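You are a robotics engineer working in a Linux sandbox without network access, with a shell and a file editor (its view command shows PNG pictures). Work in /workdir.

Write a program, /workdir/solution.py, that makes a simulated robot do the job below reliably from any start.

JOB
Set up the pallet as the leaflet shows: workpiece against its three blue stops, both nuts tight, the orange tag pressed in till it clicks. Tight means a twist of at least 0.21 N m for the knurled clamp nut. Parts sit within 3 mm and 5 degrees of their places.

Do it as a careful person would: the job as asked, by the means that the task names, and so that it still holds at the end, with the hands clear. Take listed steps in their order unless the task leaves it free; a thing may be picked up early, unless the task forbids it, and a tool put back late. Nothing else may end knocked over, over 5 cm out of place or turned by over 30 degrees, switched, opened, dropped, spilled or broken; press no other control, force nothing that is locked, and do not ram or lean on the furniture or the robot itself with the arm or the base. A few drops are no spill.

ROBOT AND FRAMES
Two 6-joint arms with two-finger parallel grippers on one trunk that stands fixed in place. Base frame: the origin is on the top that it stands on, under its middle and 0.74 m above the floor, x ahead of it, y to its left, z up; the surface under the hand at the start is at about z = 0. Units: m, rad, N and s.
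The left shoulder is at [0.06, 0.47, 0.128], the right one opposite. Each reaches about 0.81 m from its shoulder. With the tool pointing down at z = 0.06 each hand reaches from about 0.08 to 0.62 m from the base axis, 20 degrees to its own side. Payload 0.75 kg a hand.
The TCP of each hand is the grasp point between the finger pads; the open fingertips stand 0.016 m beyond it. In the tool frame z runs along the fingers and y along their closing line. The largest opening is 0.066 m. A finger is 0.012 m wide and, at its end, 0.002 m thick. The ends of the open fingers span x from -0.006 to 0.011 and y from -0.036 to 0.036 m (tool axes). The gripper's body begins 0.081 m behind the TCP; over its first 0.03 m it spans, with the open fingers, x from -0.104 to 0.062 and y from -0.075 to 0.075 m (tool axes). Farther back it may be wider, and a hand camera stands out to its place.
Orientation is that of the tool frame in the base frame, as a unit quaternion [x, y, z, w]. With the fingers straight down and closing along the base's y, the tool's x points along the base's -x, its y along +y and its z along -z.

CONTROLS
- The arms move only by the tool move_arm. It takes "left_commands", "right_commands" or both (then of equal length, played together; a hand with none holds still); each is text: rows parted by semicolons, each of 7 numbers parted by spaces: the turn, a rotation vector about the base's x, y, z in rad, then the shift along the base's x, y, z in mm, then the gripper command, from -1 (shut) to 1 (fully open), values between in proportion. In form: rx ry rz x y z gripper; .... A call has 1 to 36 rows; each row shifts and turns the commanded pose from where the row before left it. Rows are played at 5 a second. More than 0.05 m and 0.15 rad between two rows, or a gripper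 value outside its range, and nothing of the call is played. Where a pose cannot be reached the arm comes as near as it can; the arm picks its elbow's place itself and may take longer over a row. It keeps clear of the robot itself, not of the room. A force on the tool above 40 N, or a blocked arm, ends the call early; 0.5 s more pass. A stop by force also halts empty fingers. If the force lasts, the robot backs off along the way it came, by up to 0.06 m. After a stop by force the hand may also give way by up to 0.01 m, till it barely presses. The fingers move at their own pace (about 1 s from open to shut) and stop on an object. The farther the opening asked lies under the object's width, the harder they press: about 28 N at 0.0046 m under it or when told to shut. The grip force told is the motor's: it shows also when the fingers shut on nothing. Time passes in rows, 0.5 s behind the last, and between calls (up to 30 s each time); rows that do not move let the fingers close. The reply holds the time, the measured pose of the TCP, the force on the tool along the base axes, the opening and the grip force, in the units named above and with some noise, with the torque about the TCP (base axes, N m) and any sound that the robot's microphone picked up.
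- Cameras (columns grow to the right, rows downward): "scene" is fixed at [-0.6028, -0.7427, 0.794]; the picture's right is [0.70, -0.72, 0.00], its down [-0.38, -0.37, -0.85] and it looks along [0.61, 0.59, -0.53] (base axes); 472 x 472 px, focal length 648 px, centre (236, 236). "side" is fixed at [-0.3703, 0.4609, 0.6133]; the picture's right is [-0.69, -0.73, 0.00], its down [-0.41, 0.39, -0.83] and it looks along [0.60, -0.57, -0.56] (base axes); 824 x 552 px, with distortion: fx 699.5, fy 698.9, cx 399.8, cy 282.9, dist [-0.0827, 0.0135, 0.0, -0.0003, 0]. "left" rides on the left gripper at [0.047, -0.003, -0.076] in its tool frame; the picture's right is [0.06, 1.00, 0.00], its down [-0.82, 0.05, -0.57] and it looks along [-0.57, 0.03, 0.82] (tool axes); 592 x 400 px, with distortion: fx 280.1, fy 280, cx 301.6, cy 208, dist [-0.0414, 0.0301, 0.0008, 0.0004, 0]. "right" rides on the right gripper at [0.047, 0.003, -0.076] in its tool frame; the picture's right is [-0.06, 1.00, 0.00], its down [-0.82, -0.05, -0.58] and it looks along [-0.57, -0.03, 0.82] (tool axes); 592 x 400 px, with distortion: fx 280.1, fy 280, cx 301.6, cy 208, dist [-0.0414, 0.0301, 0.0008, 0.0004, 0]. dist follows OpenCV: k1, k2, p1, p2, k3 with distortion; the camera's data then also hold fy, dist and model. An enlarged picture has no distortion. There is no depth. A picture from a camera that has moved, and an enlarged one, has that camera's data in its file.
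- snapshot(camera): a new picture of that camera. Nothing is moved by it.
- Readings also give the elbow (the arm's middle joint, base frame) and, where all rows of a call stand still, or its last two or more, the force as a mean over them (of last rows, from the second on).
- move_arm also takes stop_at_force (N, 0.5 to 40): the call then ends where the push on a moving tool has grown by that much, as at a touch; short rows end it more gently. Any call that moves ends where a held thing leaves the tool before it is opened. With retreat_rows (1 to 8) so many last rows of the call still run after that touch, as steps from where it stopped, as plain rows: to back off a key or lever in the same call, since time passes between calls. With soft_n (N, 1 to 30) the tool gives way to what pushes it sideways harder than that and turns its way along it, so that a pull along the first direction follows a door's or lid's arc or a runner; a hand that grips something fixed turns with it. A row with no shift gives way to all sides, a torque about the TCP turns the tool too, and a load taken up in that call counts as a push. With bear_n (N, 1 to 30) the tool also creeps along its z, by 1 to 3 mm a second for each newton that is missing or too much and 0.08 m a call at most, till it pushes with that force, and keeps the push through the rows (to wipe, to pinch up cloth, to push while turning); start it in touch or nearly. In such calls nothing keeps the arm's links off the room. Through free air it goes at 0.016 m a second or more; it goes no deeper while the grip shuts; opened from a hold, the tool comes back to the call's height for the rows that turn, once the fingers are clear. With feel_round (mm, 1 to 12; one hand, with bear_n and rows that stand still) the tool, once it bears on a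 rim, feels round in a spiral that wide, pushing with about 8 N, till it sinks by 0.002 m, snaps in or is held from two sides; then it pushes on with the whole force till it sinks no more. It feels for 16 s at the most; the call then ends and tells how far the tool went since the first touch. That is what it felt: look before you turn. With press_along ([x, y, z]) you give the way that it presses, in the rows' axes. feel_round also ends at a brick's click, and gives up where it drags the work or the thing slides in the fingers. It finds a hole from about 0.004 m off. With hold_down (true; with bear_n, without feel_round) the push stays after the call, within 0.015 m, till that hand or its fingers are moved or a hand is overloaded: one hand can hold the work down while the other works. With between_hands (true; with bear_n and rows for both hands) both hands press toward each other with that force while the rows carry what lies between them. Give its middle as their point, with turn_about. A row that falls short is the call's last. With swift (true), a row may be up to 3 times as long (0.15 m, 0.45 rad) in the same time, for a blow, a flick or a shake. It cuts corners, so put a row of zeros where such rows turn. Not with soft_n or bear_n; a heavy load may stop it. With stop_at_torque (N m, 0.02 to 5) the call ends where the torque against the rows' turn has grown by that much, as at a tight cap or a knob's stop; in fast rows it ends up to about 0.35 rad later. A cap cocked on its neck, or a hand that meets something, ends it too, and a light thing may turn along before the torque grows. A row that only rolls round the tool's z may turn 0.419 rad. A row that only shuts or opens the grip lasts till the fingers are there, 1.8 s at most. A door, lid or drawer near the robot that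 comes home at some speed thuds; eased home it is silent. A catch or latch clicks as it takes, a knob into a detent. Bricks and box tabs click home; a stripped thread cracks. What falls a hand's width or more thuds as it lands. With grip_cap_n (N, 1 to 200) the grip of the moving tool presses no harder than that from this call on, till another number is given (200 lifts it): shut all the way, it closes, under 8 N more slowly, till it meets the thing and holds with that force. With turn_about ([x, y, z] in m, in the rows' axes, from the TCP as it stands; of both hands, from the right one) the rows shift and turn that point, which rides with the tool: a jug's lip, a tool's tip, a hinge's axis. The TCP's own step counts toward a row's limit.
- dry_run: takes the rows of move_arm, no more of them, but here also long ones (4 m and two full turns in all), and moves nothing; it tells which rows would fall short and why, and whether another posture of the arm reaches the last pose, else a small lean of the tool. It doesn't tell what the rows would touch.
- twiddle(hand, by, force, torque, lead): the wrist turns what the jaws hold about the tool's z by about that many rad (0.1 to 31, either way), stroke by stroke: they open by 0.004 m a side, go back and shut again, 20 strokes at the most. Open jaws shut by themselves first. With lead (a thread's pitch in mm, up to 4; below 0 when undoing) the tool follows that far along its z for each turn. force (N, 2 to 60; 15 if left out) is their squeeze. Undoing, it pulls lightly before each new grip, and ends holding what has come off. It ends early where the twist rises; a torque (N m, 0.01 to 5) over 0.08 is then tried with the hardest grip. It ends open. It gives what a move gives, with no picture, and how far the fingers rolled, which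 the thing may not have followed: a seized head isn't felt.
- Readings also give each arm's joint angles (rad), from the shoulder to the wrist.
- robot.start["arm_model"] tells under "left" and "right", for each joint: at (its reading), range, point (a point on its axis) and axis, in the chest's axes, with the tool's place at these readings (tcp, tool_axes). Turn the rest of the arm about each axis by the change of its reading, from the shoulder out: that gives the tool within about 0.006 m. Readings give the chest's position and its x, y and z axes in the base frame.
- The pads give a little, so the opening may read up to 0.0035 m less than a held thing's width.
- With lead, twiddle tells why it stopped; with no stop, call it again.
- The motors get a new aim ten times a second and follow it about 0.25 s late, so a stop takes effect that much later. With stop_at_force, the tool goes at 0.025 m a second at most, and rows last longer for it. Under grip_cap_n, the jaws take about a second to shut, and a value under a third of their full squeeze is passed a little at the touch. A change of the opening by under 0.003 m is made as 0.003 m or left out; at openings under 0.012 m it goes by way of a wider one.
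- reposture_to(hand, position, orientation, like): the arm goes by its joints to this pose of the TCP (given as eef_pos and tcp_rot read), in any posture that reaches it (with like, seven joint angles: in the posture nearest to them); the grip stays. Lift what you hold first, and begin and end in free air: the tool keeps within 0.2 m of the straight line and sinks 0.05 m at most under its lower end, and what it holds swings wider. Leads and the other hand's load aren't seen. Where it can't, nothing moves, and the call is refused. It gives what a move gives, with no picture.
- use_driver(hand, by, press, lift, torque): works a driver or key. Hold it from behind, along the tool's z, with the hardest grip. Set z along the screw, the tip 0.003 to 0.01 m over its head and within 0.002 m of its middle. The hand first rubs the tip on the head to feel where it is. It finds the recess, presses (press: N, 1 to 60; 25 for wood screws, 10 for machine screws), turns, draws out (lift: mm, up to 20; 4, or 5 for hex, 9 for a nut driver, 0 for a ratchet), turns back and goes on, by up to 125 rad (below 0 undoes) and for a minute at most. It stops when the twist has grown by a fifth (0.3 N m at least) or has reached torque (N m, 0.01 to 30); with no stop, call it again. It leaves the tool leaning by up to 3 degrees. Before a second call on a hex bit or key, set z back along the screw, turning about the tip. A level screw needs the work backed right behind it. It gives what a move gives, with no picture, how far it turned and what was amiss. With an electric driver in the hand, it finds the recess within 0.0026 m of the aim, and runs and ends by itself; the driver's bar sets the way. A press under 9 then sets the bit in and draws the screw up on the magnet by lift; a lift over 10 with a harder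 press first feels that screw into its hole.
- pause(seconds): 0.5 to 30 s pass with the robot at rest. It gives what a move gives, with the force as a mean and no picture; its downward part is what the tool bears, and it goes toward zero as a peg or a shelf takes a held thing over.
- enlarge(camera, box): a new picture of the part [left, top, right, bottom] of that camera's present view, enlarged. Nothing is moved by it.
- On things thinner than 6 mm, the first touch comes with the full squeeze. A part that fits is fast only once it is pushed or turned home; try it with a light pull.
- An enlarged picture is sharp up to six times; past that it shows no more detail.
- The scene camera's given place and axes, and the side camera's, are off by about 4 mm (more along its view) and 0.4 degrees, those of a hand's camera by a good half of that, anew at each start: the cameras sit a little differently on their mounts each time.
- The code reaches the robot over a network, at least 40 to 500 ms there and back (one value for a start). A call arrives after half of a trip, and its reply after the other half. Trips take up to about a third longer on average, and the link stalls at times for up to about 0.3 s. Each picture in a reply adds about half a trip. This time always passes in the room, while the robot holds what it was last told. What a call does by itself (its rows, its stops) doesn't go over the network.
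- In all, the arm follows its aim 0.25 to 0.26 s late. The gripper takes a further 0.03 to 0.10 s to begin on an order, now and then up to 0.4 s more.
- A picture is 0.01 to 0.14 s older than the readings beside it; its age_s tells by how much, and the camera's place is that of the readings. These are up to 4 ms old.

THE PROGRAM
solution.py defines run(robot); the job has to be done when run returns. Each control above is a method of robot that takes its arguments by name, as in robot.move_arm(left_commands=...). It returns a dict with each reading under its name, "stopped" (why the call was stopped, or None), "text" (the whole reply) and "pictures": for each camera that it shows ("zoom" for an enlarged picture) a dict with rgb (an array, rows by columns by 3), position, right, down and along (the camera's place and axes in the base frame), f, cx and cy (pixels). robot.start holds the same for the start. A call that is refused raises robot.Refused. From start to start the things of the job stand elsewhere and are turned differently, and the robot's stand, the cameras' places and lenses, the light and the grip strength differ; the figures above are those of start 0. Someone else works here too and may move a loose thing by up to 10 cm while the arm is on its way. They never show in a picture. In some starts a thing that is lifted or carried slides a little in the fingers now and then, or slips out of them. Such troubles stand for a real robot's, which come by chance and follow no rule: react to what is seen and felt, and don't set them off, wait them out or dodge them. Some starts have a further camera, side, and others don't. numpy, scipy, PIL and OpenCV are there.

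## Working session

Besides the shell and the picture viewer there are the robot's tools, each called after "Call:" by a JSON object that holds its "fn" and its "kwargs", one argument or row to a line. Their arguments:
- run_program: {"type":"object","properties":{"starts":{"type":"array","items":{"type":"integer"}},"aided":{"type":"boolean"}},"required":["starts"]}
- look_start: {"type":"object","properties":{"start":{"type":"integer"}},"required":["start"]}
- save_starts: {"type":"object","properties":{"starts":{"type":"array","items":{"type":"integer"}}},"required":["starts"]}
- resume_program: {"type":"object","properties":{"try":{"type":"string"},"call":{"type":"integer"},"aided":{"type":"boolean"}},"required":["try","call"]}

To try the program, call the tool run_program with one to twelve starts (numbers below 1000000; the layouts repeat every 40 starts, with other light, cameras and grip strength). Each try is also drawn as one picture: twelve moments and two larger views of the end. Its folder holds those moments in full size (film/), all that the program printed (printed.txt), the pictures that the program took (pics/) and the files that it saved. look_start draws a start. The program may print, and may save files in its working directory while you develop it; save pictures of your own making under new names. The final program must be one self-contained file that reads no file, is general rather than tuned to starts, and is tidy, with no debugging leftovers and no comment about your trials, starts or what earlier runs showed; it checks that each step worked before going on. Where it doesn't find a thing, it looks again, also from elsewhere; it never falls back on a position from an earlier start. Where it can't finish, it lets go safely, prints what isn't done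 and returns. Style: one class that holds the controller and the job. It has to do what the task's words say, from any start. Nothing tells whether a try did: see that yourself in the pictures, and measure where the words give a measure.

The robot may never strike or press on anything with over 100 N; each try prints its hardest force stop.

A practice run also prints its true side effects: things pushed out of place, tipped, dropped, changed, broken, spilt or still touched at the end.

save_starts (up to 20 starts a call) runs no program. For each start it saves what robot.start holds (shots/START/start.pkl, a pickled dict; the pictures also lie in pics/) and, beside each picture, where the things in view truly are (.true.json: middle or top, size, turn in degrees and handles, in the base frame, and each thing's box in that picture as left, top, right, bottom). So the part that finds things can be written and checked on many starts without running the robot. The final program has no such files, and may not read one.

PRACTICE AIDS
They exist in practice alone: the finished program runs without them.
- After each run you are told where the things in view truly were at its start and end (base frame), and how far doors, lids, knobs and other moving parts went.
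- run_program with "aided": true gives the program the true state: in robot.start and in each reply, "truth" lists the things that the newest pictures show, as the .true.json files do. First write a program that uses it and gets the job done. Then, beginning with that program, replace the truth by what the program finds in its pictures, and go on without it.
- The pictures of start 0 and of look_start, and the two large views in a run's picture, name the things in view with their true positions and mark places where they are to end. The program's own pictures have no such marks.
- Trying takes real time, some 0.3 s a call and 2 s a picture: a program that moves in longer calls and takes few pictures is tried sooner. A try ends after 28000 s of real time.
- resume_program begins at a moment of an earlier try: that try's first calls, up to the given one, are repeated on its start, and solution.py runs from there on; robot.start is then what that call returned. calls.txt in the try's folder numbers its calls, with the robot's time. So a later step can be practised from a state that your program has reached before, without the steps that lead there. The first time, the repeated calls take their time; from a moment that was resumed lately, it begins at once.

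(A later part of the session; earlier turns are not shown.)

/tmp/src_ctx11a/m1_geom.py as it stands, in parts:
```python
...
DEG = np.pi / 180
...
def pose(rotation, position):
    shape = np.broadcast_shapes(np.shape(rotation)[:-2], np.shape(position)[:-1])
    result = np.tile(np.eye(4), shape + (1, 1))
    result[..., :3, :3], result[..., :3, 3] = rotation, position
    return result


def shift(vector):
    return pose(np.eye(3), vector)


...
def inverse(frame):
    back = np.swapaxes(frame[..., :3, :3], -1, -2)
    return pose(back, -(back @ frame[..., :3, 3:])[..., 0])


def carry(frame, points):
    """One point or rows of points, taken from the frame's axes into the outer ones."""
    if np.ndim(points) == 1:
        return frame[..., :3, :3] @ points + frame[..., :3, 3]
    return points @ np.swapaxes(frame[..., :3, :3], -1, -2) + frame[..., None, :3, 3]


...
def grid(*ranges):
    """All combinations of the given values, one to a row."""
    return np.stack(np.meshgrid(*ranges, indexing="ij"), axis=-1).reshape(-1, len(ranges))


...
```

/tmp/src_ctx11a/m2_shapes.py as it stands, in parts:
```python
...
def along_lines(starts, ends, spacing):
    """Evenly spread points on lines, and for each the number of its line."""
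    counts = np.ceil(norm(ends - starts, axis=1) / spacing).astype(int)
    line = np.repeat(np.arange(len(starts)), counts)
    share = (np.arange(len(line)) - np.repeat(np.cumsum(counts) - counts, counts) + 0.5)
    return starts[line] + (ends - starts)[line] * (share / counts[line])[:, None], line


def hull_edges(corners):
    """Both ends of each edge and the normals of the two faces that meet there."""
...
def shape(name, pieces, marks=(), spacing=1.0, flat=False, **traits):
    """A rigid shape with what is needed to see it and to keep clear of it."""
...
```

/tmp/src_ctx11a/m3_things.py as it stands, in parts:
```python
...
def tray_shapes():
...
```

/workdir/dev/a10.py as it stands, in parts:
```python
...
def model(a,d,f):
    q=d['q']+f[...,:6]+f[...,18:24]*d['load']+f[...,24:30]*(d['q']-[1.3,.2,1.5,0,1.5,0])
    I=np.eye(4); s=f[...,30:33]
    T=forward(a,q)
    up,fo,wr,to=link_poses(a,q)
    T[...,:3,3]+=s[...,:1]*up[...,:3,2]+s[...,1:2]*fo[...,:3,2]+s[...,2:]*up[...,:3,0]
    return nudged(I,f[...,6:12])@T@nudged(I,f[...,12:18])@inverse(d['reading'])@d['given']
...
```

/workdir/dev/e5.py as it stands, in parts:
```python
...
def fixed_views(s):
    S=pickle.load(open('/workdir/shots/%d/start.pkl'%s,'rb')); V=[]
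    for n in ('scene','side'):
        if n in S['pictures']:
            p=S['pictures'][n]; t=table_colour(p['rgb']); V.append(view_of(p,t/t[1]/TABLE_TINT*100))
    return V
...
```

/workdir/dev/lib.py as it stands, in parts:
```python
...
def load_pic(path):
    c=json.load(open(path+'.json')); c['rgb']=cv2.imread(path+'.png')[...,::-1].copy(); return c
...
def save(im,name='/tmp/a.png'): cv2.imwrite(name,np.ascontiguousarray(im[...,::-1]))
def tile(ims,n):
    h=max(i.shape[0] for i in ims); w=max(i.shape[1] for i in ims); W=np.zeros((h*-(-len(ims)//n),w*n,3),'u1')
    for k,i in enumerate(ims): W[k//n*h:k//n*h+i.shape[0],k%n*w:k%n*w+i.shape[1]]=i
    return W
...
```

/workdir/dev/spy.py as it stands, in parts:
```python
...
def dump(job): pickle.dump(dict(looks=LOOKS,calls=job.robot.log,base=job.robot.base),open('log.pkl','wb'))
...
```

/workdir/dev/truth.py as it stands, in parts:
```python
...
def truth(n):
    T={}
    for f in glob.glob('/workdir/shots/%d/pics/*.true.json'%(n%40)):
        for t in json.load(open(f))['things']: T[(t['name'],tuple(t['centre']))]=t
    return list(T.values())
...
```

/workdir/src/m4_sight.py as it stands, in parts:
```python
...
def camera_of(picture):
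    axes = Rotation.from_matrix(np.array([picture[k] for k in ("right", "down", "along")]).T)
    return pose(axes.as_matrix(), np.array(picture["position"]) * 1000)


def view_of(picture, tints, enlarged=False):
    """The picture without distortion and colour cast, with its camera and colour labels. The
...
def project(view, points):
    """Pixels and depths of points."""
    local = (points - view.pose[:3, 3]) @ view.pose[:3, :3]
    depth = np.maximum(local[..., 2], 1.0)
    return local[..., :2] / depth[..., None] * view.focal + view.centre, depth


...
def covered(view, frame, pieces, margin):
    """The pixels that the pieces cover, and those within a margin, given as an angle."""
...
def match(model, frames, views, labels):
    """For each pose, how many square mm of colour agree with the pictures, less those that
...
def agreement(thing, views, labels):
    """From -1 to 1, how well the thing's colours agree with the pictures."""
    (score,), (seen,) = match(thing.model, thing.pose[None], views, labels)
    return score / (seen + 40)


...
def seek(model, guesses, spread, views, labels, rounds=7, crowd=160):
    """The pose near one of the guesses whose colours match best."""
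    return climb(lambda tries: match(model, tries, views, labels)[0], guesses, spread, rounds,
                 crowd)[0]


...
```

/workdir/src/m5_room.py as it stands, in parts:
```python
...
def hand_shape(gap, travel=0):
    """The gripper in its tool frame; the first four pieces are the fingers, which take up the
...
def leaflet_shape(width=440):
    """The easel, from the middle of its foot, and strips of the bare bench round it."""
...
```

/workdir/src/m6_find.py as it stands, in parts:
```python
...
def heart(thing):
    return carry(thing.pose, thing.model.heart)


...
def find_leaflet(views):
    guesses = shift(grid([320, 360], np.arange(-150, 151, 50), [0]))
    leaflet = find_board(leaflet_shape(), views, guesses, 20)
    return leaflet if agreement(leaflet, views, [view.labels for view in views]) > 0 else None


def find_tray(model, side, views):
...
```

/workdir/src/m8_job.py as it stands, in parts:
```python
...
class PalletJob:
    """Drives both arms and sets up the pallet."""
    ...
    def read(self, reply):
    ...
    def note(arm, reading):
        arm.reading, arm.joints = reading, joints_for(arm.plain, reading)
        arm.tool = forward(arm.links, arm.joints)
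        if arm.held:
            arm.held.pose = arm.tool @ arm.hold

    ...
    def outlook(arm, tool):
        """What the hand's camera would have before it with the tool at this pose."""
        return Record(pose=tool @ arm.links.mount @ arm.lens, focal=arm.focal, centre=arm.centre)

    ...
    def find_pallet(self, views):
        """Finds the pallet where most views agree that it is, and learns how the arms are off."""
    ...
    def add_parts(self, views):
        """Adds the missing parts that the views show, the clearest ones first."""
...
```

```bash
cd /workdir && cat dev/lib.py | head -80; echo ------; cat dev/lib2.py; echo ------; cat dev/resurvey.py; echo -----; cat dev/spy.py; cat dev/t_resume.py
```

```text
import glob,pickle,json,sys,time
exec(compile(''.join(open(_f).read() for _f in sorted(glob.glob('/workdir/src/m*.py'))),'/workdir/solution.py','exec'))
np.set_printoptions(precision=2,suppress=True,linewidth=200)
sys.path.insert(0,'/workdir/dev')
from truth import truth
def load_pic(path):
    c=json.load(open(path+'.json')); c['rgb']=cv2.imread(path+'.png')[...,::-1].copy(); return c
def true_pose(t,model):
    z=np.vstack([p.corners for p in model.pieces]); mid=(z.min(0)+z.max(0))/2
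    return shift(np.array(t['centre'])*1000)@about(Z,t['yaw']*DEG)@about(X,t['tilt']*DEG)@shift(-mid)
def overlay(view,things,others=(),scale=1,box=None,gain=1.3):
    im=np.clip(view.rgb*gain,0,255).astype('u1'); x0,y0,x1,y1=box or (0,0,im.shape[1],im.shape[0])
    im=cv2.resize(im[y0:y1,x0:x1],None,fx=scale,fy=scale,interpolation=cv2.INTER_CUBIC)
    for t in things:
        l=outline(view,t,list(things)+list(others))
        for p in ((l.pixels-[x0,y0]+.5)*scale-.5).round().astype(int):
            if 0<=p[0]<im.shape[1] and 0<=p[1]<im.shape[0]: im[p[1],p[0]]=(255,0,255)
    return im
def save(im,name='/tmp/a.png'): cv2.imwrite(name,np.ascontiguousarray(im[...,::-1]))
def tile(ims,n):
    h=max(i.shape[0] for i in ims); w=max(i.shape[1] for i in ims); W=np.zeros((h*-(-len(ims)//n),w*n,3),'u1')
    for k,i in enumerate(ims): W[k//n*h:k//n*h+i.shape[0],k%n*w:k%n*w+i.shape[1]]=i
    return W
PAL=np.array([(40,110,80),(220,200,150),(200,200,220),(100,100,110),(0,0,0),(0,60,255),(255,0,0),(0,255,0),(255,128,0),(150,100,0),(255,0,255),(70,0,70)],'u1')
ARMS={n:linkage(m) for n,m in(('left',-1),('right',1))}
def true_pallet(s):
    t=[t for t in truth(s) if 'pallet' in t['name']][0]
    return shift([t['centre'][0]*1000,t['centre'][1]*1000,24])@about(Z,t['yaw']*DEG)
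def old_views(s,run='011'):
    L=[d for k,d in pickle.load(open('/workdir/runs/%s_start%d/log.pkl'%(run,s),'rb')) if k=='pic']; out=[]
    for h in ARMS:
        D=[d for d in L if d['h']==h]
        if not D: continue
        cast=np.median([table_colour(d['pic']['rgb'])/table_colour(d['pic']['rgb'])[1] for d in D if not d['box']],0)/TABLE_TINT*100
        for d in D:
            v=view_of(d['pic'],cast); v.d=d; v.given=v.pose; v.labels[covered(v,d['reading'],hand_shape(66).pieces[:4],.015)]=HIDDEN; out.append(v)
    return out
NAME={'aluminium workpiece':'workpiece','strap clamp':'strap','thick washer':'washer'}
COUNT={'workpiece':1,'strap':2,'stop pin':3,'rest pad':3,'datum ball':2,'tag':1,'heel post':2,'nut':2,'washer':2}
def load_run(run,s):
    L=pickle.load(open('/workdir/runs/%s_start%d/log.pkl'%(run,s),'rb'))
    for v in L['views']:
        hid=v.labels==HIDDEN; v.rgb=v.rgb.astype('f4'); v.labels=colour_labels(v.rgb); v.labels[hid]=HIDDEN
    return L

def cal_views(s):
    D=[d for d in pickle.load(open('/workdir/dev/cal.pkl','rb')) if d['s']==s]; arms={}
    for h in ARMS:
        g=[d for d in D if d['h']==h]; lens=inverse(g[0]['reading'])@g[0]['given']
        arms[h]=Record(links=ARMS[h],lens=lens,sightings=[(joints_for(ARMS[h],d['given']@inverse(lens)),d['cam'],np.linalg.cholesky(np.linalg.inv(3*np.linalg.inv(d['I'])+np.diag([.0005**2]*3+[.3**2]*3))).T) for d in g])
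    calibrate(list(arms.values()),False); V=old_views(s)
    for v in V:
        a=arms[v.d['h']]; v.pose=forward(a.links,joints_for(ARMS[v.d['h']],v.given@inverse(a.lens)))@a.links.mount@a.lens
    return V
def crop(v,part,others=(),size=260,mm=60,draw=True):
    c,d=project(v,carry(part.pose,part.model.centre)); k=size/(mm*v.focal/d)
    M=np.array([[k,0,size/2-k*c[0]],[0,k,size/2-k*c[1]]]); im=np.clip(cv2.warpAffine(v.rgb,M,(size,size),flags=cv2.INTER_CUBIC)*1.4,0,255).astype('u1')
    if draw:
        for p in (outline(v,part,[part]+list(others)).pixels*k+M[:,2]).round().astype(int):
            if 0<=p[0]<size and 0<=p[1]<size: im[p[1],p[0]]=(255,0,255)
    return im
MODELS=None
def models():
    global MODELS
    if MODELS is None: MODELS={**part_shapes(),'pallet':pallet_shape(),**{m.name:m for m in tray_shapes()}}
    return MODELS
def load_log(run):
    L=pickle.load(open('/workdir/runs/%s/log.pkl'%run,'rb'))
    for l in L['looks']: l[1].rgb=l[1].rgb.astype('f4')
    return L
def show_looks(run,calls,n=3,scale=1,nxt=True,only=None,out='/tmp/a.png'):
    """looks at these call numbers, with the things as believed at the next look (nxt) or at this one"""
    L=load_log(run)['looks']; ims=[]
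    for k,l in enumerate(L):
        if l[0] in calls:
            T=[Record(model=models()[nm],pose=p) for nm,p in l[2] if nm in models() and (only is None or nm in only)]
            im=overlay(l[1],T if only!=[] else [],gain=1.4); im=cv2.resize(im,None,fx=scale,fy=scale,interpolation=cv2.INTER_AREA); cv2.putText(im,str(l[0]),(5,20),0,.6,(255,255,0),2); ims.append(im)
    save(tile(ims,n),out)
def show_calls(run,a,b):
    L=load_log(run)
------
exec(open('/workdir/dev/lib.py').read()); exec(open('/workdir/dev/spy.py').read())
PalletJob.look=_look
def LOG(*a): print(*[str(x).replace('\n','') for x in a])
def load_log(run,calls=None):
    L=pickle.load(open('/workdir/runs/%s/log.pkl'%run,'rb')); tints={'left':[],'right':[]}; keep=[]
    if L['base']:
        try: tints={a.name:list(a.tints) for a in job_of(run).arms}
        except Exception: pass
    F=sorted((f for f in glob.glob('/workdir/runs/%s/pics/*.png'%run) if not f.split('/')[-1].startswith('000') and 'scene' not in f),key=lambda f:int(f.split('/')[-1].split('_')[0]))
    assert len(F)>=len(L['looks']),(len(F),len(L['looks']))
    for l,f in zip(L['looks'],F[-len(L['looks']):]):
        v=l[1]
        if calls is not None and l[0] not in calls and (len(tints[v.arm])>11 or "zoom" in f): continue
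        p=load_pic(f[:-4])
        w=view_of(p,tints[v.arm],'zoom' in f); v.rgb,v.labels=w.rgb,w.labels
        v.labels[covered(v,l[3],hand_shape(round(l[4])).pieces[:4],0.012)]=HIDDEN; keep.append(l)
    L['looks']=keep
    return L
def cps(run): return sorted(int(f.split('cp')[-1][:-4]) for f in glob.glob('/workdir/runs/%s/cp*.pkl'%run))
def job_of(run,n=None): return load_job(run,n or cps(run)[0],models())
def survey_views(run,n=None):
    """the survey's views with calibrated poses"""
    J=job_of(run); n=n or cps(run)[0]; V=[]
    for l in load_log(run,range(n+1))['looks']:
        if l[0]<=n:
            v=l[1]; a=[a for a in J.arms if a.name==v.arm][0]; v.arm=a; v.pose=J.outlook(a,forward(a.links,v.joints)).pose; V.append(v)
    return J,V
def wire(im,view,things,k=1,col=(255,0,255)):
    for t in things:
        for it in t.model.pieces:
            a,b=hull_edges(it.rough)[:2]; pts,_=along_lines(a,b,2.0); px,d=project(view,carry(t.pose,pts))
            for p in ((px[d>5]+.5)*k-.5).round().astype(int):
                if 0<=p[0]<im.shape[1] and 0<=p[1]<im.shape[0]: im[p[1],p[0]]=col
    return im
def scene_view(run):
    return view_of(load_pic(sorted(glob.glob('/workdir/runs/%s/pics/*scene.png'%run))[-1][:-4]),[])
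def looks_at(run,calls):
    L=load_log(run,set(calls))['looks']; return [l for l in L if l[0] in calls]
def raw_looks(run): return pickle.load(open('/workdir/runs/%s/log.pkl'%run,'rb'))['looks']
def things_of(l,names=None):
    M=models(); return [Record(model=M[n],pose=p) for n,p in l[2] if n in M and (names is None or n in names)]
def pic(l,w=444,names=(),things=None):
    v=l[1]; im=np.clip(v.rgb,0,255).astype(np.uint8).copy(); k=w/im.shape[1]; im=cv2.resize(im,None,fx=k,fy=k)
    wire(im,v,things if things is not None else things_of(l,names),k); cv2.putText(im,str(l[0]),(5,20),0,.6,(255,255,0),2); return im
def calls(run,a,b):
    L=pickle.load(open('/workdir/runs/%s/log.pkl'%run,'rb'))
    for k,(n,kw,r) in enumerate(L['calls'],L['base']+1):
        if a<=k<=b and 'clock' in r and n not in('snapshot','enlarge'):
            h='left' if 'left_commands' in kw or kw.get('hand')=='left' else 'right'
            rows=np.array([x.split() for x in kw.get(h+'_commands','0 0 0 0 0 0 0').split(';')],float)
            print(k,n,h[0],len(rows),'d',rows[:,3:6].sum(0).round(1),'pos',(np.array(r[h+'_eef_pos'])*1000).round(1),'F',r[h+'_ft_force'],'gap %.1f'%(r[h+'_finger_gap']*1000),r['stopped'] or '')
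------
exec(open('/workdir/dev/lib2.py').read())
def LOG(*a): pass
def check(run):
    J,V=survey_views(run); s=int(run.split('start')[1]); J.parts=[]; J.trays=[t for t in (find_tray(m,k,V) for m,k in zip(tray_shapes(),(1,-1))) if t]; t0=time.time(); J.add_parts(V); T=truth(s%40); errs=[]
    for p in J.parts:
        tt=[t for t in T if NAME.get(t['name'],t['name'])==p.model.name]
        if tt:
            c=carry(p.pose,p.model.centre); t=min(tt,key=lambda t:norm(np.array(t['centre'])*1000-c))
            e=norm(np.array(t['centre'])*1000-c); tl=angle_between(p.pose[:3,2],Z)/DEG
            if e>7 or abs(tl-t['tilt'])>12: errs.append('%s e%.0f tilt %.0f/%.0f s%.2f'%(p.model.name,e,tl,t['tilt'],p.support))
    print(run,len(J.trays),J.missing(),errs,'%.0fs'%(time.time()-t0),flush=True)
for r in sys.argv[1:]: check(r)
-----


import pickle, time, os, sys, traceback
np.set_printoptions(precision=2,suppress=True,linewidth=250)
class Spy:
    """Development only: logs every call and reply."""
    def __init__(s, robot, base=0):
        s.robot, s.log, s.start, s.Refused, s.base, s.clock = robot, [], robot.start, robot.Refused, base, 0; SPY[:]=[s]
    def __getattr__(s, name):
        def call(**kw):
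            if s.clock>CAP: raise KeyboardInterrupt('dev time cap')
            r = getattr(s.robot, name)(**kw); s.clock=r.get('clock',s.clock)
            s.log.append((name, kw, {a:b for a,b in r.items() if a!='pictures'}))
            if name not in('snapshot','enlarge') and extra(r): LOG('!!',extra(r))
            return r
        return call
CAP=2700; SPY=[]; LOOKS=[]; TRACE=[]
def LOG(*a):
    if a[0]=='refit' and sys._getframe(2).f_code.co_name=='weigh_hold' and sys._getframe(3).f_code.co_name!='insert': return
    TRACE.append('%d t%.0f '%(SPY[0].base+len(SPY[0].log),SPY[0].clock)+' '.join(str(x).replace('\n','') for x in a))
    open('trace.txt','a').write(TRACE[-1]+'\n')
def slim(v):
    d={k:(x.name if k=='arm' else x) for k,x in vars(v).items() if k not in('rgb','labels')}
    return Record(**d)
class Pk(pickle.Pickler):
    def persistent_id(s,o): return o.name if isinstance(o,Record) and hasattr(o,'pieces') and o.name!='leaflet' and o.name!='robot' else None
class Un(pickle.Unpickler):
    def persistent_load(s,n): return s.M[n]
def MARK(job,tag=''):
    n=job.robot.base+len(job.robot.log); LOG('CP',tag)
    with open('cp%d.pkl'%n,'wb') as f: Pk(f).dump({k:v for k,v in vars(job).items() if k not in('robot','views','reply','body')})
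def load_job(run,n,M=None):
    job=PalletJob.__new__(PalletJob); u=Un(open('/workdir/runs/%s/cp%d.pkl'%(run,n),'rb')); u.M=M or {**part_shapes(),'pallet':pallet_shape(),**{m.name:m for m in tray_shapes()}}
    job.clutter=[]; job.unsearched=[]; vars(job).update(u.load()); job.body=robot_body()
    for a,b in zip(job.steps,STEPS): vars(a).update(vars(b))
    for a in job.arms: a.barred=getattr(a,"barred",[])
    return job
def restore(robot,run,n):
    job=load_job(run,n); job.robot=Spy(robot,n); return job
_look=PalletJob.look
def look(self,arm,points=None):
    v=_look(self,arm,points); LOOKS.append((self.robot.base+len(self.robot.log),slim(v),[(t.model.name,t.pose.copy()) for t in self.surroundings(arm)],arm.tool.copy(),arm.gap)); return v
PalletJob.look=look
_survey=PalletJob.survey
def survey(self): _survey(self); LOG('leaflet',self.leaflet.pose[:2,3],np.arctan2(self.leaflet.pose[1,0],self.leaflet.pose[0,0])/DEG,[len(a.sightings) for a in self.arms],len(self.parts)); MARK(self,'survey')
PalletJob.survey=survey
def dump(job): pickle.dump(dict(looks=LOOKS,calls=job.robot.log,base=job.robot.base),open('log.pkl','wb'))
def extra(r):
    return ' | '.join(l for l in r['text'].split('\n') if l and not l.startswith(('stops so far','left_','right_','chest','clock','left joints','right joints')))
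def guarded(job,f):
    try: f()
    except BaseException: LOG(traceback.format_exc()[-900:].replace('\n','|')); print(traceback.format_exc()[-700:])
    finally: dump(job)
INJECT=0.0
_travel=PalletJob.travel
def travel(self,arm,goal):
    """dev: now and then lets the held part fall on the way"""
    st=vars(self).setdefault('inject',Record(n=0,dice=np.random.default_rng(int(abs(self.pallet.pose[0,3])*1000) if self.pallet else 0),names=[]))
    if INJECT and arm.held and not self.other(arm).held and st.n<MAXDROPS and sys._getframe(1).f_code.co_name=='bring':
        name=arm.held.model.name
        if st.dice.random()<INJECT*WEIGHT.get(name,1)/(1+3*st.names.count(name)):
            path=self.route(arm,goal)
            if path is not None:
                T=forward(arm.links,path); d=np.r_[0,np.cumsum(norm(np.diff(T[:,:3,3],axis=0),axis=1))]
                k=max(2,np.searchsorted(d,d[-1]*st.dice.uniform(.45,1))+1); self.play(arm,path[:k]); st.n+=1; st.names.append(name)
                LOG('DROP',name,heart(arm.held),(inverse(self.pallet.pose)@arm.held.pose)[:3,3])
                self.set_grip(arm,min(arm.gap+10,66)); self.set_grip(arm,0)
                raise Mishap('injected: the held thing left the tool')
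    return _travel(self,arm,goal)
PalletJob.travel=travel
MAXDROPS=5; WEIGHT={'workpiece':4,'washer':3,'nut':2,'strap':2,'tag':2}
def run(robot):
    if robot.start['clock']<1:
        job=PalletJob(Spy(robot)); guarded(job,job.survey if SURVEY_ONLY else job.work); return
    run,n=min(RESUME,key=lambda r:abs(r[2]-robot.start['clock']))[:2]
    job=restore(robot,run,n); job.clicked=False; job.unsearched=getattr(job,'unsearched',[]); job.read(robot.start)
    for a in job.arms:
        if a.tints and abs(a.tints[0][0]-.76)<.12: a.tints=[t/TABLE_TINT*100 for t in a.tints]
    guarded(job,job.work)
```

```bash
cd /workdir && cat > /tmp/sheet.py <<'E'
import sys,cv2,numpy as np,glob
run=sys.argv[1]; names=sys.argv[2].split(',')
ims=[]
for n in names:
    f=glob.glob(f'runs/{run}/pics/{int(n):03d}_*.png')[0]
    im=cv2.resize(cv2.imread(f),(370,250)); cv2.putText(im,f.split('/')[-1][:-4],(3,16),0,0.55,(0,255,255),2); ims.append(im)
while len(ims)%4: ims.append(ims[0]*0)
cv2.imwrite('/tmp/s.png',np.vstack([np.hstack(ims[i:i+4]) for i in range(0,len(ims),4)]))
E
rm -f /tmp/s.png; python3 /tmp/sheet.py 050_start125 48,51,53,56,58,61,63,595,621,631,640,667,696,736,783,1043
```

```text
(no output)
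```

View /tmp/s.png

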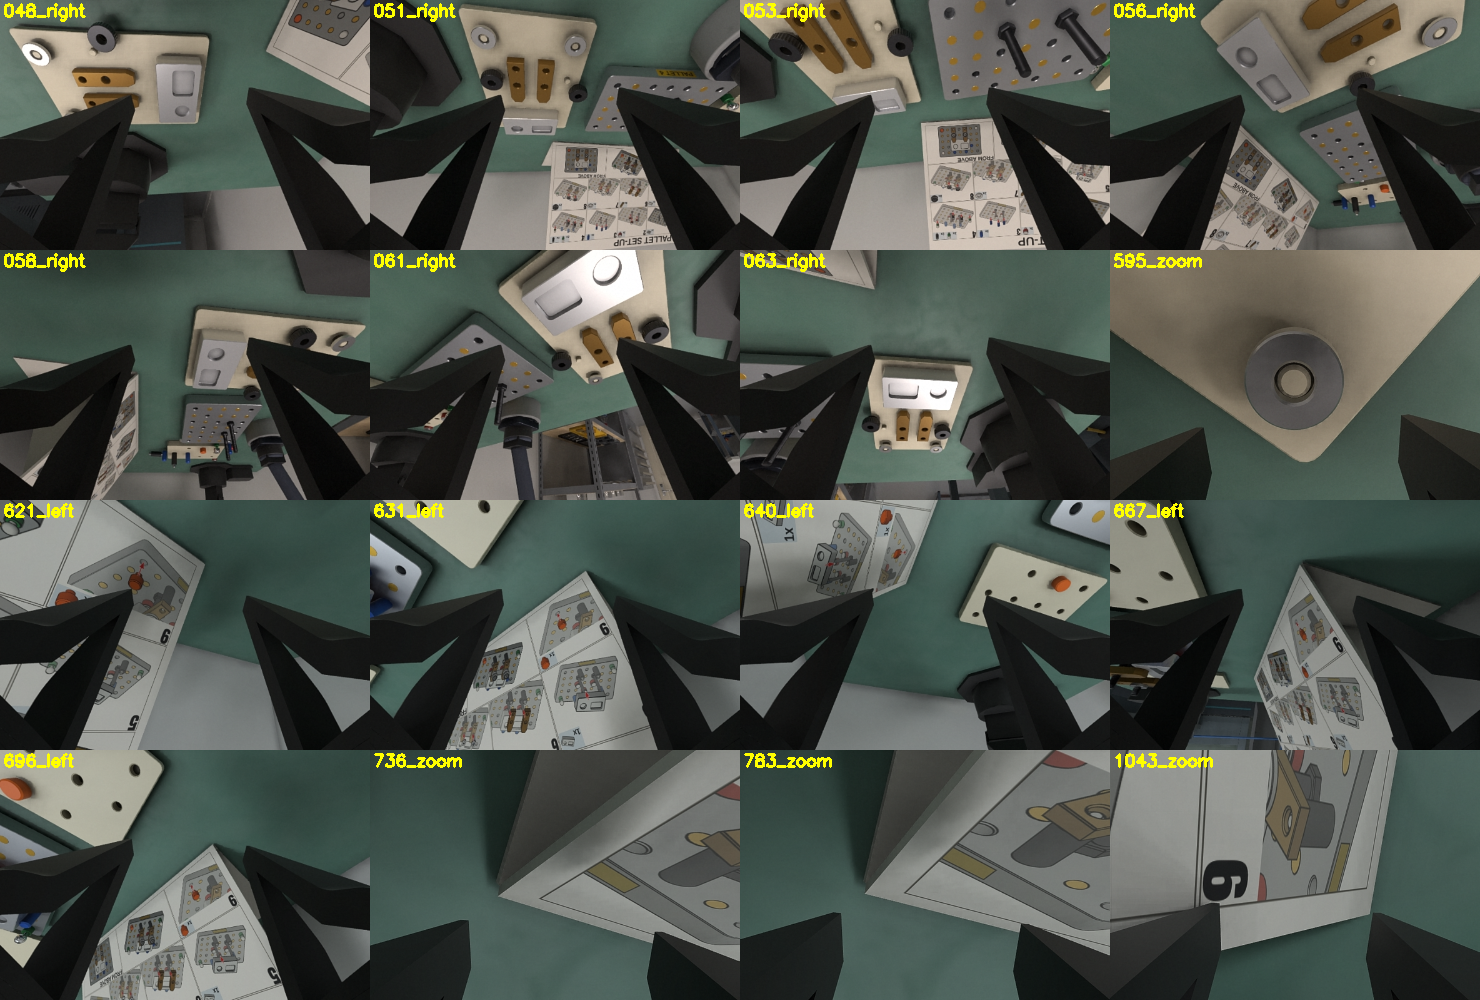

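```bash
cd /workdir && cat src/m5_room.py | sed -n 1,119p | grep -n "leaflet" ; grep -n "def leaflet_shape" -A16 src/*.py; cat runs/050_start125/pics/004_left.json; ls shots/5; cat > dev/replay.py <<'E'
exec(open('/workdir/dev/lib.py').read())
def LOG(*a): print(*[str(x).replace('\n','') for x in a]) if LOUD else None
LOUD=True
def pics_of(run):
    F=sorted(glob.glob('/workdir/runs/%s/pics/*.png'%run),key=lambda f:int(f.split('/')[-1].split('_')[0])); return [(int(f.split('/')[-1].split('_')[0]),f.split('_')[-1][:-4],f[:-4]) for f in F]
def fake_job(run):
    """a job with the survey's views, from the pictures of a run of the final build"""
    P=pics_of(run); s=int(run.split('start')[1]); start=pickle.load(open('/workdir/shots/%d/start.pkl'%(s%40),'rb'))
    ref={n:camera_of(start['pictures'][n]) for n in('left','right')}
    J=PalletJob(Record(start=start))
    for a in J.arms:
        p=load_pic([f for n,c,f in P if n==0 and c==a.name][0]); a.focal,a.centre=p['f'],np.array([p['cx'],p['cy']])
    return J,P
def view_from(J,cam,f,gap=66):
    a=[a for a in J.arms if a.name==cam][0]; v=view_of(load_pic(f),a.tints,False); reading=v.pose@inverse(a.lens); J.note(a,reading)
    v.arm,v.joints,v.pose=a,a.joints,J.outlook(a,a.tool).pose; v.labels[covered(v,a.tool,hand_shape(gap).pieces[:4],0.012)]=HIDDEN; v.name=f.split('/')[-1]; return v
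def surveyed(run):
    J,P=fake_job(run); end=[n for n,c,f in P if n and c=='scene'][0]
    V=[view_from(J,c,f) for n,c,f in P if 0<n<end]; J.find_pallet(V)
    scene=view_of(load_pic([f for n,c,f in P if n==end][0]),[]); return J,P,V,scene
def wire(im,view,things,k=1,col=(255,0,255)):
    for t in things:
        for it in t.model.pieces:
            a,b=hull_edges(it.rough)[:2]; pts,_=along_lines(a,b,2.0); px,d=project(view,carry(t.pose,pts))
            for p in ((px[d>5]+.5)*k-.5).round().astype(int):
                if 0<=p[0]<im.shape[1] and 0<=p[1]<im.shape[0]: im[p[1],p[0]]=col
    return im
E
cat > /tmp/a.py <<'E'
exec(open('/workdir/dev/replay.py').read())
J,P,V,scene=surveyed('050_start125')
L=find_leaflet(V+[scene]); print(L and (L.pose[:3,3],np.arctan2(L.pose[1,0],L.pose[0,0])/DEG,L.support,agreement(L,V+[scene],[v.labels for v in V+[scene]])))
print([ (t['name'],t['centre'],t['yaw']) for t in truth(5) if 'leaf' in t['name'] or 'washer' in t['name']])
J.leaflet=L or J.leaflet
J.trays=[find_tray(m,k,V) for m,k in zip(tray_shapes(),(1,-1))]
J.add_parts(V)
ims=[wire(np.clip(v.rgb,0,255).astype('u1').copy(),v,[J.leaflet]+[p for p in J.parts if p.model.name=='washer']) for v in [scene]+V[:12]]
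save(tile([cv2.resize(i,None,fx=.62,fy=.62,interpolation=cv2.INTER_AREA) for i in ims[:12]],4))
E
rm -f /tmp/a.png; python3 /tmp/a.py
```

```text
43:def leaflet_shape(width=440):
50:    return shape("leaflet", [easel], bench, 10.0, colour=METAL)
src/m5_room.py:43:def leaflet_shape(width=440):
src/m5_room.py-44-    """The easel, from the middle of its foot, and strips of the bare bench round it."""
src/m5_room.py-45-    easel = piece(METAL, [(x, y, z) for x, z in ((0, 0), (145, 285), (190, 0))
src/m5_room.py-46-                          for y in (-width / 2, width / 2)])
src/m5_room.py-47-    strips = [rounded(24, 60, 1, (-14, y)) for y in range(-210, 211, 30)] + [
src/m5_room.py-48-        rounded(60, 24, 1, (x, side * (width / 2 + 14))) for side in (-1, 1) for x in (0, 15, 30)]
src/m5_room.py-49-    bench = [mark(TABLE, strip, 0) for strip in strips]
src/m5_room.py-50-    return shape("leaflet", [easel], bench, 10.0, colour=METAL)
src/m5_room.py-51-
src/m5_room.py-52-
src/m5_room.py-53-def distance_to(pieces, points):
src/m5_room.py-54-    """A lower bound on how far the points are from the pieces; below zero inside."""
src/m5_room.py-55-    return np.min([(points @ item.planes[:, :3].T + item.planes[:, 3]).max(axis=-1)
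src/m5_room.py-56-                   for item in pieces], axis=0)
src/m5_room.py-57-
src/m5_room.py-58-
src/m5_room.py-59-def clearance(model, frames, things, enough=20.0):
{"position": [0.0681, -0.0497, 0.2527], "right": [-0.4023, 0.9156, 0.0033], "down": [0.7719, 0.3372, 0.5389], "along": [0.4923, 0.2194, -0.8423], "f": 280.1, "cx": 301.6, "cy": 208.0, "fy": 280.0, "dist": [-0.0414, 0.0301, 0.0008, 0.0004, 0], "model": "radial", "age_s": 0.03}pics
start.pkl
(array([334.46, -50.57,   0.  ]), np.float64(-5.703131429396356), np.float64(0.09920180777137895), np.float64(0.7399499193357904))
[('thick washer', [0.023, -0.208, 0.023], -92.0), ('thick washer', [0.02, -0.312, 0.023], -92.0)]
found strap [  89.49 -242.75   19.01] [ 0. -0.  1.] 0.82 0.95
found strap [  88.12 -282.59   19.01] [ 0. -0.  1.] 0.82 0.95
found stop pin [276.45 185.15  28.  ] [ 0. -0.  1.] 0.84 0.74
found stop pin [196.71 175.    37.  ] [ 0. -0.  1.] 0.97 0.57
found stop pin [ 70.43 106.25  28.  ] [-0. -0.  1.] 0.91 0.85
found rest pad [ 46.05 144.65   9.83] [-1.    0.05  0.  ] 0.8 0.66
found rest pad [104.52 128.95  26.5 ] [-0. -0.  1.] 0.91 0.7
found rest pad [ 86.96 255.26  17.5 ] [-0.  0.  1.] 0.76 0.47
found datum ball [206.24  93.62   7.84] [ 0.83 -0.55  0.  ] 0.76 0.65
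found datum ball [111.65  96.85  18.  ] [-0. -0.  1.] 0.75 0.62
found tag [150.66 128.88  28.  ] [ 0. -0.  1.] 1.0 0.77
found nut [ 103.45 -188.96   24.43] [ 0. -0.  1.] 0.82 0.23
found heel post [242.59 175.13  40.  ] [0. 0. 1.] 0.9 0.29
found heel post [308.48 227.05   8.81] [ 0.99 -0.1   0.  ] 0.79 0.46
found nut [  79.84 -316.19   25.  ] [ 0. -0.  1.] 0.78 0.41
found workpiece [ 187.45 -266.13   36.51] [-0. -0.  1.] 0.77 0.87
found washer [  21.57 -208.67   25.75] [-0. -0.  1.] 0.82 0.84
found washer [377.83 190.94  12.74] [-0.76 -0.2   0.62] 0.46 0.87
```

View /tmp/a.png

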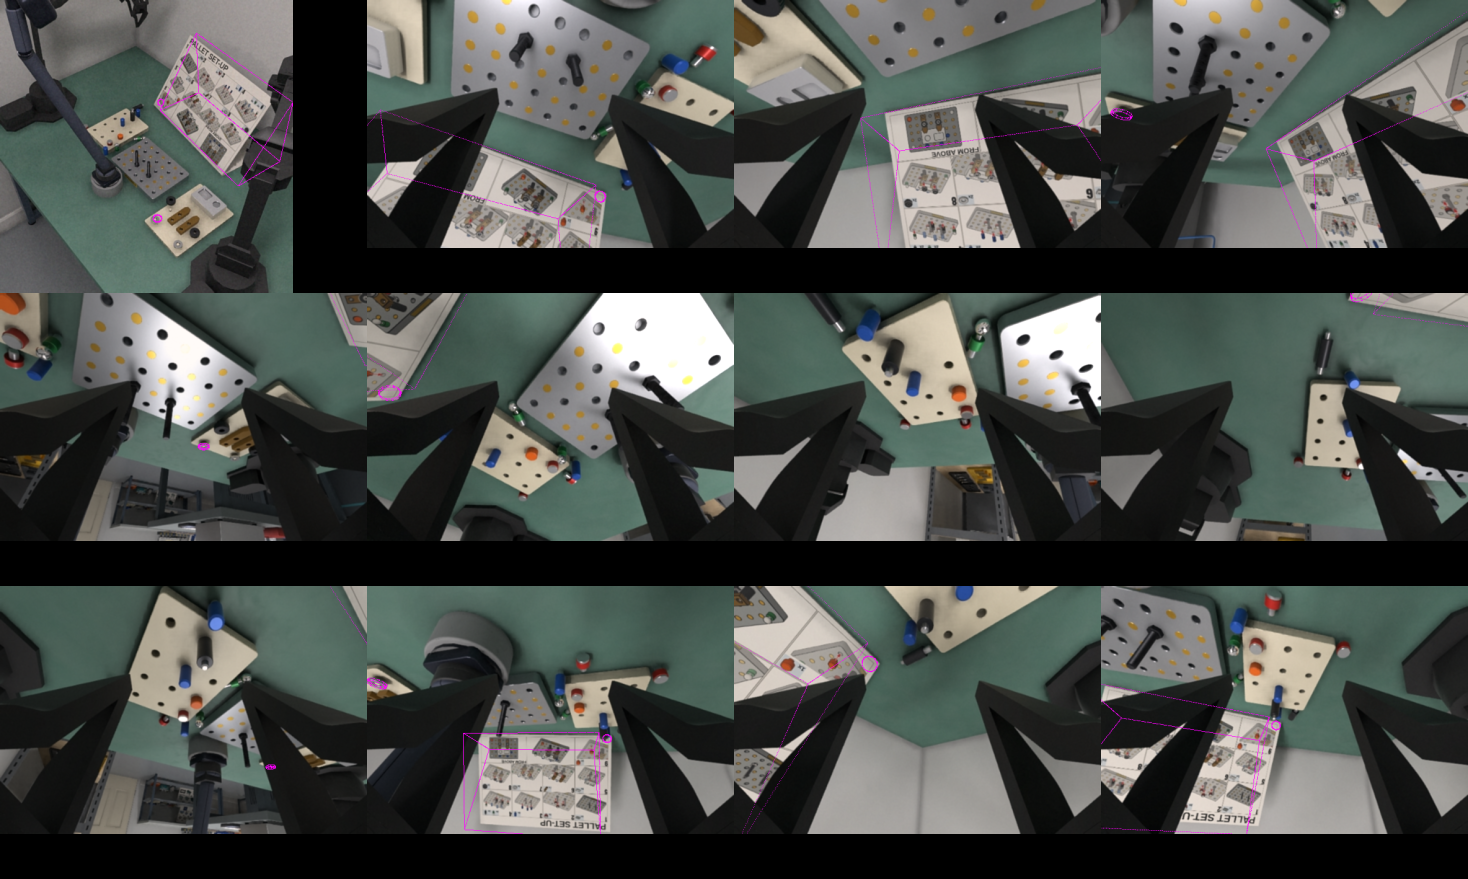

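```bash
cd /workdir && cat src/m2_shapes.py | sed -n 1,178p | grep -n "def shape" -A62; cat > /tmp/a.py <<'E'
exec(open('/workdir/dev/replay.py').read())
J,P,V,scene=surveyed('050_start125')
PAL=np.vstack([PAL,[(255,255,255),(0,255,255)]]).astype('u1')
L=find_leaflet(V+[scene]); J.leaflet=L
sel=[scene]+[V[k] for k in (0,1,2,8,9,10,12,13,14,15,18)]
ims=[wire(PAL[v.labels].copy(),v,[J.leaflet]) for v in sel]
save(tile([cv2.resize(i,None,fx=.62,fy=.62,interpolation=cv2.INTER_AREA)[:250] for i in ims[:12]],4))
pickle.dump(None,open('/tmp/x','wb'))
_ex=examine
def examine(model,g,*a):
    p=_ex(model,g,*a)
    if model.name=='washer': print('ex',g[0,:3,3],heart(p),round(p.support,2),round(p.agreement,2),round(p.merit,2))
    return p
J.trays=[find_tray(m,k,V) for m,k in zip(tray_shapes(),(1,-1))]
LOUD=False
J.add_parts(V)
E
rm -f /tmp/a.png; python3 /tmp/a.py
```

```text
167:def shape(name, pieces, marks=(), spacing=1.0, flat=False, **traits):
168-    """A rigid shape with what is needed to see it and to keep clear of it."""
169-    marks = list(marks)
170-    rims = [along_lines(*hull_edges(item.rough)[:2], 7.0)[0] for item in pieces]
171-    points = np.vstack([item.rough for item in pieces] + rims)
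172-    points = points[np.unique((points / 2.5).round(), axis=0, return_index=True)[1]]
173-    centre = (points.min(axis=0) + points.max(axis=0)) / 2
174-    model = Record(name=name, pieces=pieces, marks=marks, points=points, centre=centre, flat=flat,
175-                   radius=norm(points - centre, axis=1).max(), **traits)
176-    if spacing:
177-        model.edges, model.spots = edge_table(pieces, marks, spacing), spot_table(pieces, marks)
178-    return model
ex [ 188.68 -243.33   19.47] [ 190.03 -255.19   18.9 ] 0.1 0.86 1.06
ex [374.12 200.47   9.31] [377.21 191.52  14.06] 0.47 0.85 1.32
ex [  25.54 -199.28   22.22] [  21.57 -208.67   25.57] 0.82 0.84 1.76
ex [372.74 192.47  16.68] [377.17 190.73  14.9 ] 0.46 0.87 1.33
ex [373.2  194.73   0.4 ] [379.48 191.74  12.27] 0.45 0.81 1.27
ex [382.33 201.42  31.03] [379.84 191.25  17.55] 0.37 0.91 1.38
ex [-110.54 -218.04   44.74] [-110.84 -224.92   56.32] 0.02 0.95 1.07
ex [399.2  206.83   2.6 ] [388.98 200.57   3.63] 0.24 0.82 1.16
ex [  30.55 -180.21    6.52] [  33.05 -189.86   14.5 ] 0.34 -0.29 0.05
ex [-116.3  -196.11   41.29] [-120.36 -218.28   51.93] 0.06 0.95 1.07
ex [374.31 201.09   8.67] [377.83 190.94  14.16] 0.46 0.87 1.33
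```

View /tmp/a.png

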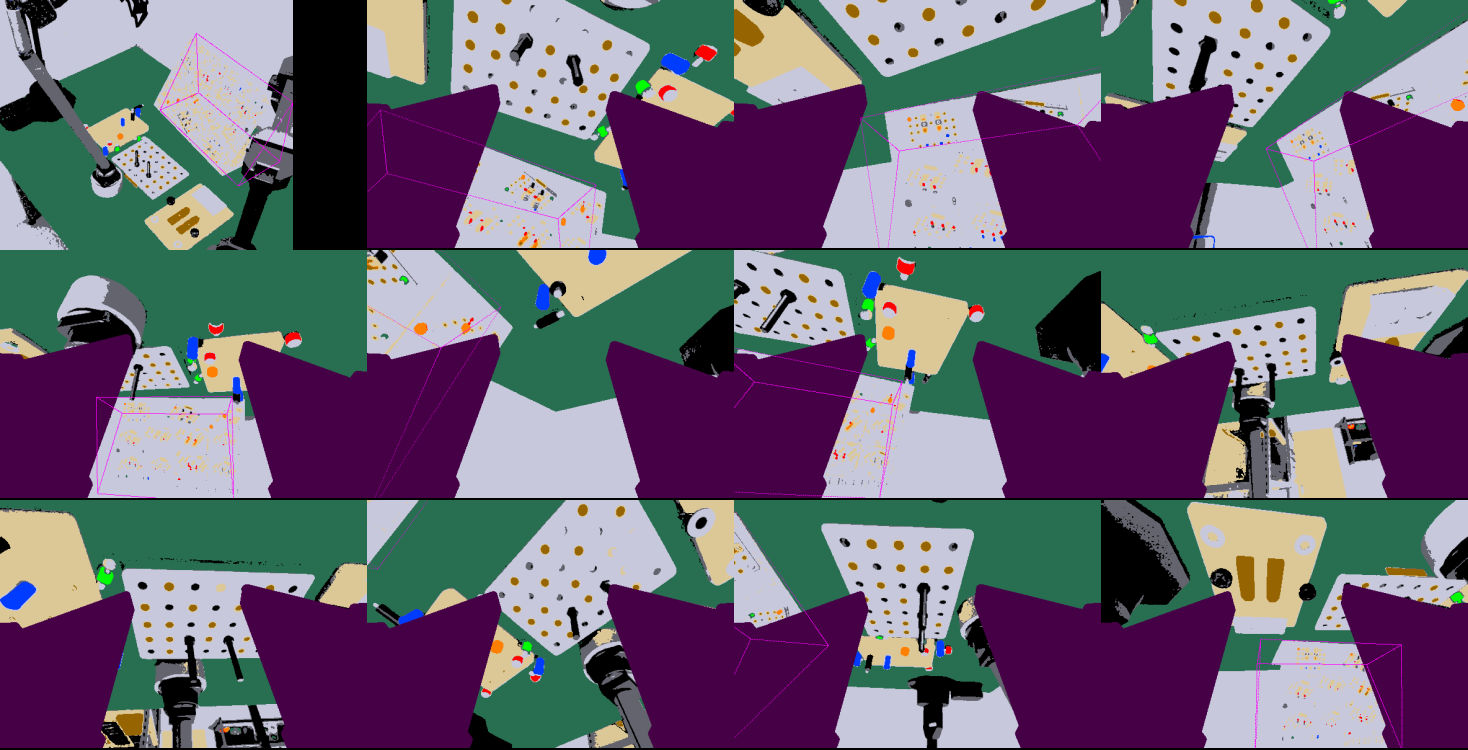

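```bash
cd /workdir && grep -n "def spot_table" -A32 src/m2_shapes.py; nproc; cat > /tmp/mkv.py <<'E'
exec(open('/workdir/dev/replay.py').read())
import os
os.makedirs('/tmp/sv',exist_ok=True)
for run in sys.argv[1:]:
    J,P,V,scene=surveyed(run)
    W=[Record(pose=v.pose,focal=v.focal,centre=v.centre,labels=v.labels,rgb=v.rgb.astype('f2')) for v in V+[scene]]
    pickle.dump((W,J.pallet.pose),open('/tmp/sv/%s.pkl'%run,'wb'))
E
df -h /tmp | tail -1; ls runs | grep -E '^0(48|49|50)_' | OMP_NUM_THREADS=1 xargs -P 4 -n 3 python3 /tmp/mkv.py; ls /tmp/sv | wc -l; du -sh /tmp/sv
```

```text
122:def spot_table(pieces, marks):
123-    """Coloured spots on a shape, and the area that each shows along each of the sight lines."""
124-    rows, marks = [], [face for face in marks if face.colour != CREASE]
125-    for item in pieces:
126-        if item.colour < OTHER:
127-            count = int(np.clip(ConvexHull(item.corners).area ** 0.6 * 1.2, 20, 500))
128-            points, normals, areas = surface_points(item.corners, count)
129-            for face in marks:
130-                ring = face.corners[:, :2].astype(np.float32)
131-                covered = [cv2.pointPolygonTest(ring, (x, y), False) > 0 for x, y, _ in points]
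132-                areas[covered & (abs(points[:, 2] - face.corners[0, 2]) < 0.5)] = 0
133-            rows.append([points, normals, areas, np.full(count, item.colour)])
134-    for face in marks:
135-        if face.colour != OTHER:
136-            middle = face.corners.mean(axis=0)
137-            points = middle + 0.6 * (face.corners[::len(face.corners) // 4][:4] - middle)
138-            area = cv2.contourArea(face.corners[:, :2].astype(np.float32))
139-            rows.append([points, np.tile(Z * face.facing, (4, 1)), np.full(4, area),
140-                         np.full(4, face.colour)])
141-    points, normals, areas, colours = map(np.concatenate, zip(*rows))
142-    shown = np.array([areas * np.maximum(normals @ line, 0)
143-                      * ~shadowed(pieces, line * 1000, points) for line in SIGHT_LINES])
144-    used = shown.max(axis=0) > 0
145-    return Record(points=points[used], colours=colours[used], shown=shown[:, used])
146-
147-
148-def shadowed(pieces, eye, points):
149-    """Which points have one of the pieces between them and the eye."""
150-    rays = points - eye
151-    lengths = norm(rays, axis=1)
152-    rays = rays / lengths[:, None]
153-    result = np.zeros(len(points), bool)
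154-    for item in pieces:
2
/dev/vda        252G   17G   65G  21% /
36
1.4G	/tmp/sv
```

```bash
cd /workdir && cat > /tmp/a.py <<'E'
exec(open('/workdir/dev/replay.py').read())
def load(run):
    W,p=pickle.load(open('/tmp/sv/%s.pkl'%run,'rb'))
    for v in W: v.rgb=v.rgb.astype('f4')
    return W
def yaw(p): return np.arctan2(p[1,0],p[0,0])/DEG
M=leaflet_shape()
for f in sorted(glob.glob('/tmp/sv/*.pkl'),key=lambda f:int(f.split('start')[1][:-4])%40):
    run=f.split('/')[-1][:-4]; V=load(run); lab=[v.labels for v in V]; t=time.time()
    L=find_leaflet(V); t=time.time()-t
    g=shift(grid([300,320,340,360,380], np.arange(-200,151,15),[0]))
    B=seek(M,g,np.array([0,0,.1,10,10,0]),V,lab,10,300)
    s=match(M,np.array([L.pose,B]),V,lab)[0]/1000
    print(run,int(run.split('start')[1])%40,L.pose[:2,3].round(),round(yaw(L.pose)),'|',B[:2,3].round(),round(yaw(B)),s.round(),'d',(L.pose-B)[:2,3].round(),'%.1fs'%t,flush=True)
E
python3 /tmp/a.py
```

```text
050_start120 0 [360.   2.] 0 | [358.  -1.] 1 [612. 660.] d [2. 3.] 2.1s
050_start121 1 [364. -77.] -3 | [363. -79.] -3 [677. 701.] d [0. 2.] 1.1s
050_start123 3 [366.   9.] 0 | [364.  13.] 0 [646. 700.] d [ 2. -4.] 1.1s
050_start125 5 [334. -50.] -6 | [340.   1.] -6 [844. 889.] d [ -5. -52.] 1.1s
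050_start127 7 [366. -74.] 3 | [366. -74.] 4 [788. 793.] d [0. 0.] 1.1s
050_start128 8 [358.  47.] -6 | [356.  48.] -6 [770. 792.] d [ 2. -1.] 1.1s
050_start129 9 [ 352. -140.] -3 | [ 351. -141.] -3 [699. 717.] d [1. 2.] 1.2s
050_start131 11 [343.  51.] -1 | [343.  47.] -1 [757. 795.] d [0. 4.] 1.8s
048_start52 12 [343. -94.] 0 | [341. -93.] 0 [672. 677.] d [ 1. -1.] 1.2s
048_start53 13 [378. -26.] 0 | [374. -29.] -1 [654. 689.] d [4. 3.] 1.6s
048_start54 14 [365. -37.] 4 | [364. -40.] 4 [704. 723.] d [1. 3.] 1.1s
048_start55 15 [ 375. -124.] 2 | [ 373. -124.] 1 [773. 811.] d [ 2. -0.] 1.1s
048_start56 16 [347.   8.] 7 | [340.  10.] 7 [636. 677.] d [ 7. -2.] 1.2s
048_start57 17 [332.  -5.] 1 | [330.  -7.] 1 [629. 650.] d [2. 1.] 1.4s
048_start58 18 [368. -96.] 2 | [368. -85.] 2 [666. 696.] d [ -0. -11.] 1.2s
048_start59 19 [343. -80.] 4 | [342. -82.] 4 [805. 848.] d [1. 2.] 1.7s
048_start60 20 [370.  65.] -3 | [368.  64.] -4 [809. 841.] d [1. 1.] 1.1s
048_start61 21 [364.  -2.] 6 | [363.  -2.] 6 [783. 809.] d [1. 0.] 1.2s
048_start62 22 [ 339. -106.] 1 | [ 335. -105.] 2 [725. 751.] d [ 4. -1.] 1.1s
048_start63 23 [357. -27.] -3 | [359. -21.] -3 [658. 683.] d [-2. -6.] 1.3s
049_start104 24 [355. -79.] -3 | [352. -79.] -4 [725. 740.] d [ 3. -1.] 1.1s
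049_start105 25 [324.  18.] 1 | [320.  27.] -1 [730. 743.] d [ 4. -9.] 1.1s
049_start106 26 [301. -25.] -3 | [299. -24.] -4 [730. 770.] d [ 2. -1.] 1.1s
049_start107 27 [305. -31.] 1 | [307. -55.] 1 [712. 748.] d [-1. 24.] 1.1s
049_start108 28 [337. -46.] -5 | [336. -44.] -5 [730. 744.] d [ 1. -2.] 1.1s
049_start109 29 [336. -15.] 1 | [335. -16.] 1 [738. 748.] d [1. 1.] 1.2s
049_start110 30 [335.   9.] 1 | [332.   9.] 1 [677. 719.] d [3. 0.] 1.1s
049_start111 31 [339.   0.] 4 | [338.  -1.] 3 [696. 744.] d [2. 2.] 1.1s
049_start112 32 [ 337. -135.] 5 | [ 333. -132.] 4 [750. 793.] d [ 4. -4.] 1.1s
049_start113 33 [338. -89.] -4 | [341. -79.] -4 [706. 752.] d [ -2. -10.] 1.3s
049_start114 34 [343. -54.] -7 | [ 336. -100.] -7 [693. 738.] d [ 7. 46.] 1.2s
049_start115 35 [ 332. -139.] -3 | [ 329. -140.] -2 [617. 666.] d [3. 1.] 1.1s
050_start116 36 [356. -18.] 5 | [351. -17.] 6 [637. 673.] d [ 6. -0.] 1.1s
050_start117 37 [354.  39.] -1 | [354.  37.] 0 [808. 825.] d [1. 2.] 1.1s
050_start118 38 [323.   1.] -2 | [320.  -1.] -2 [810. 843.] d [3. 2.] 1.2s
050_start119 39 [335.  41.] -3 | [334.  37.] -2 [738. 781.] d [1. 5.] 1.2s
```

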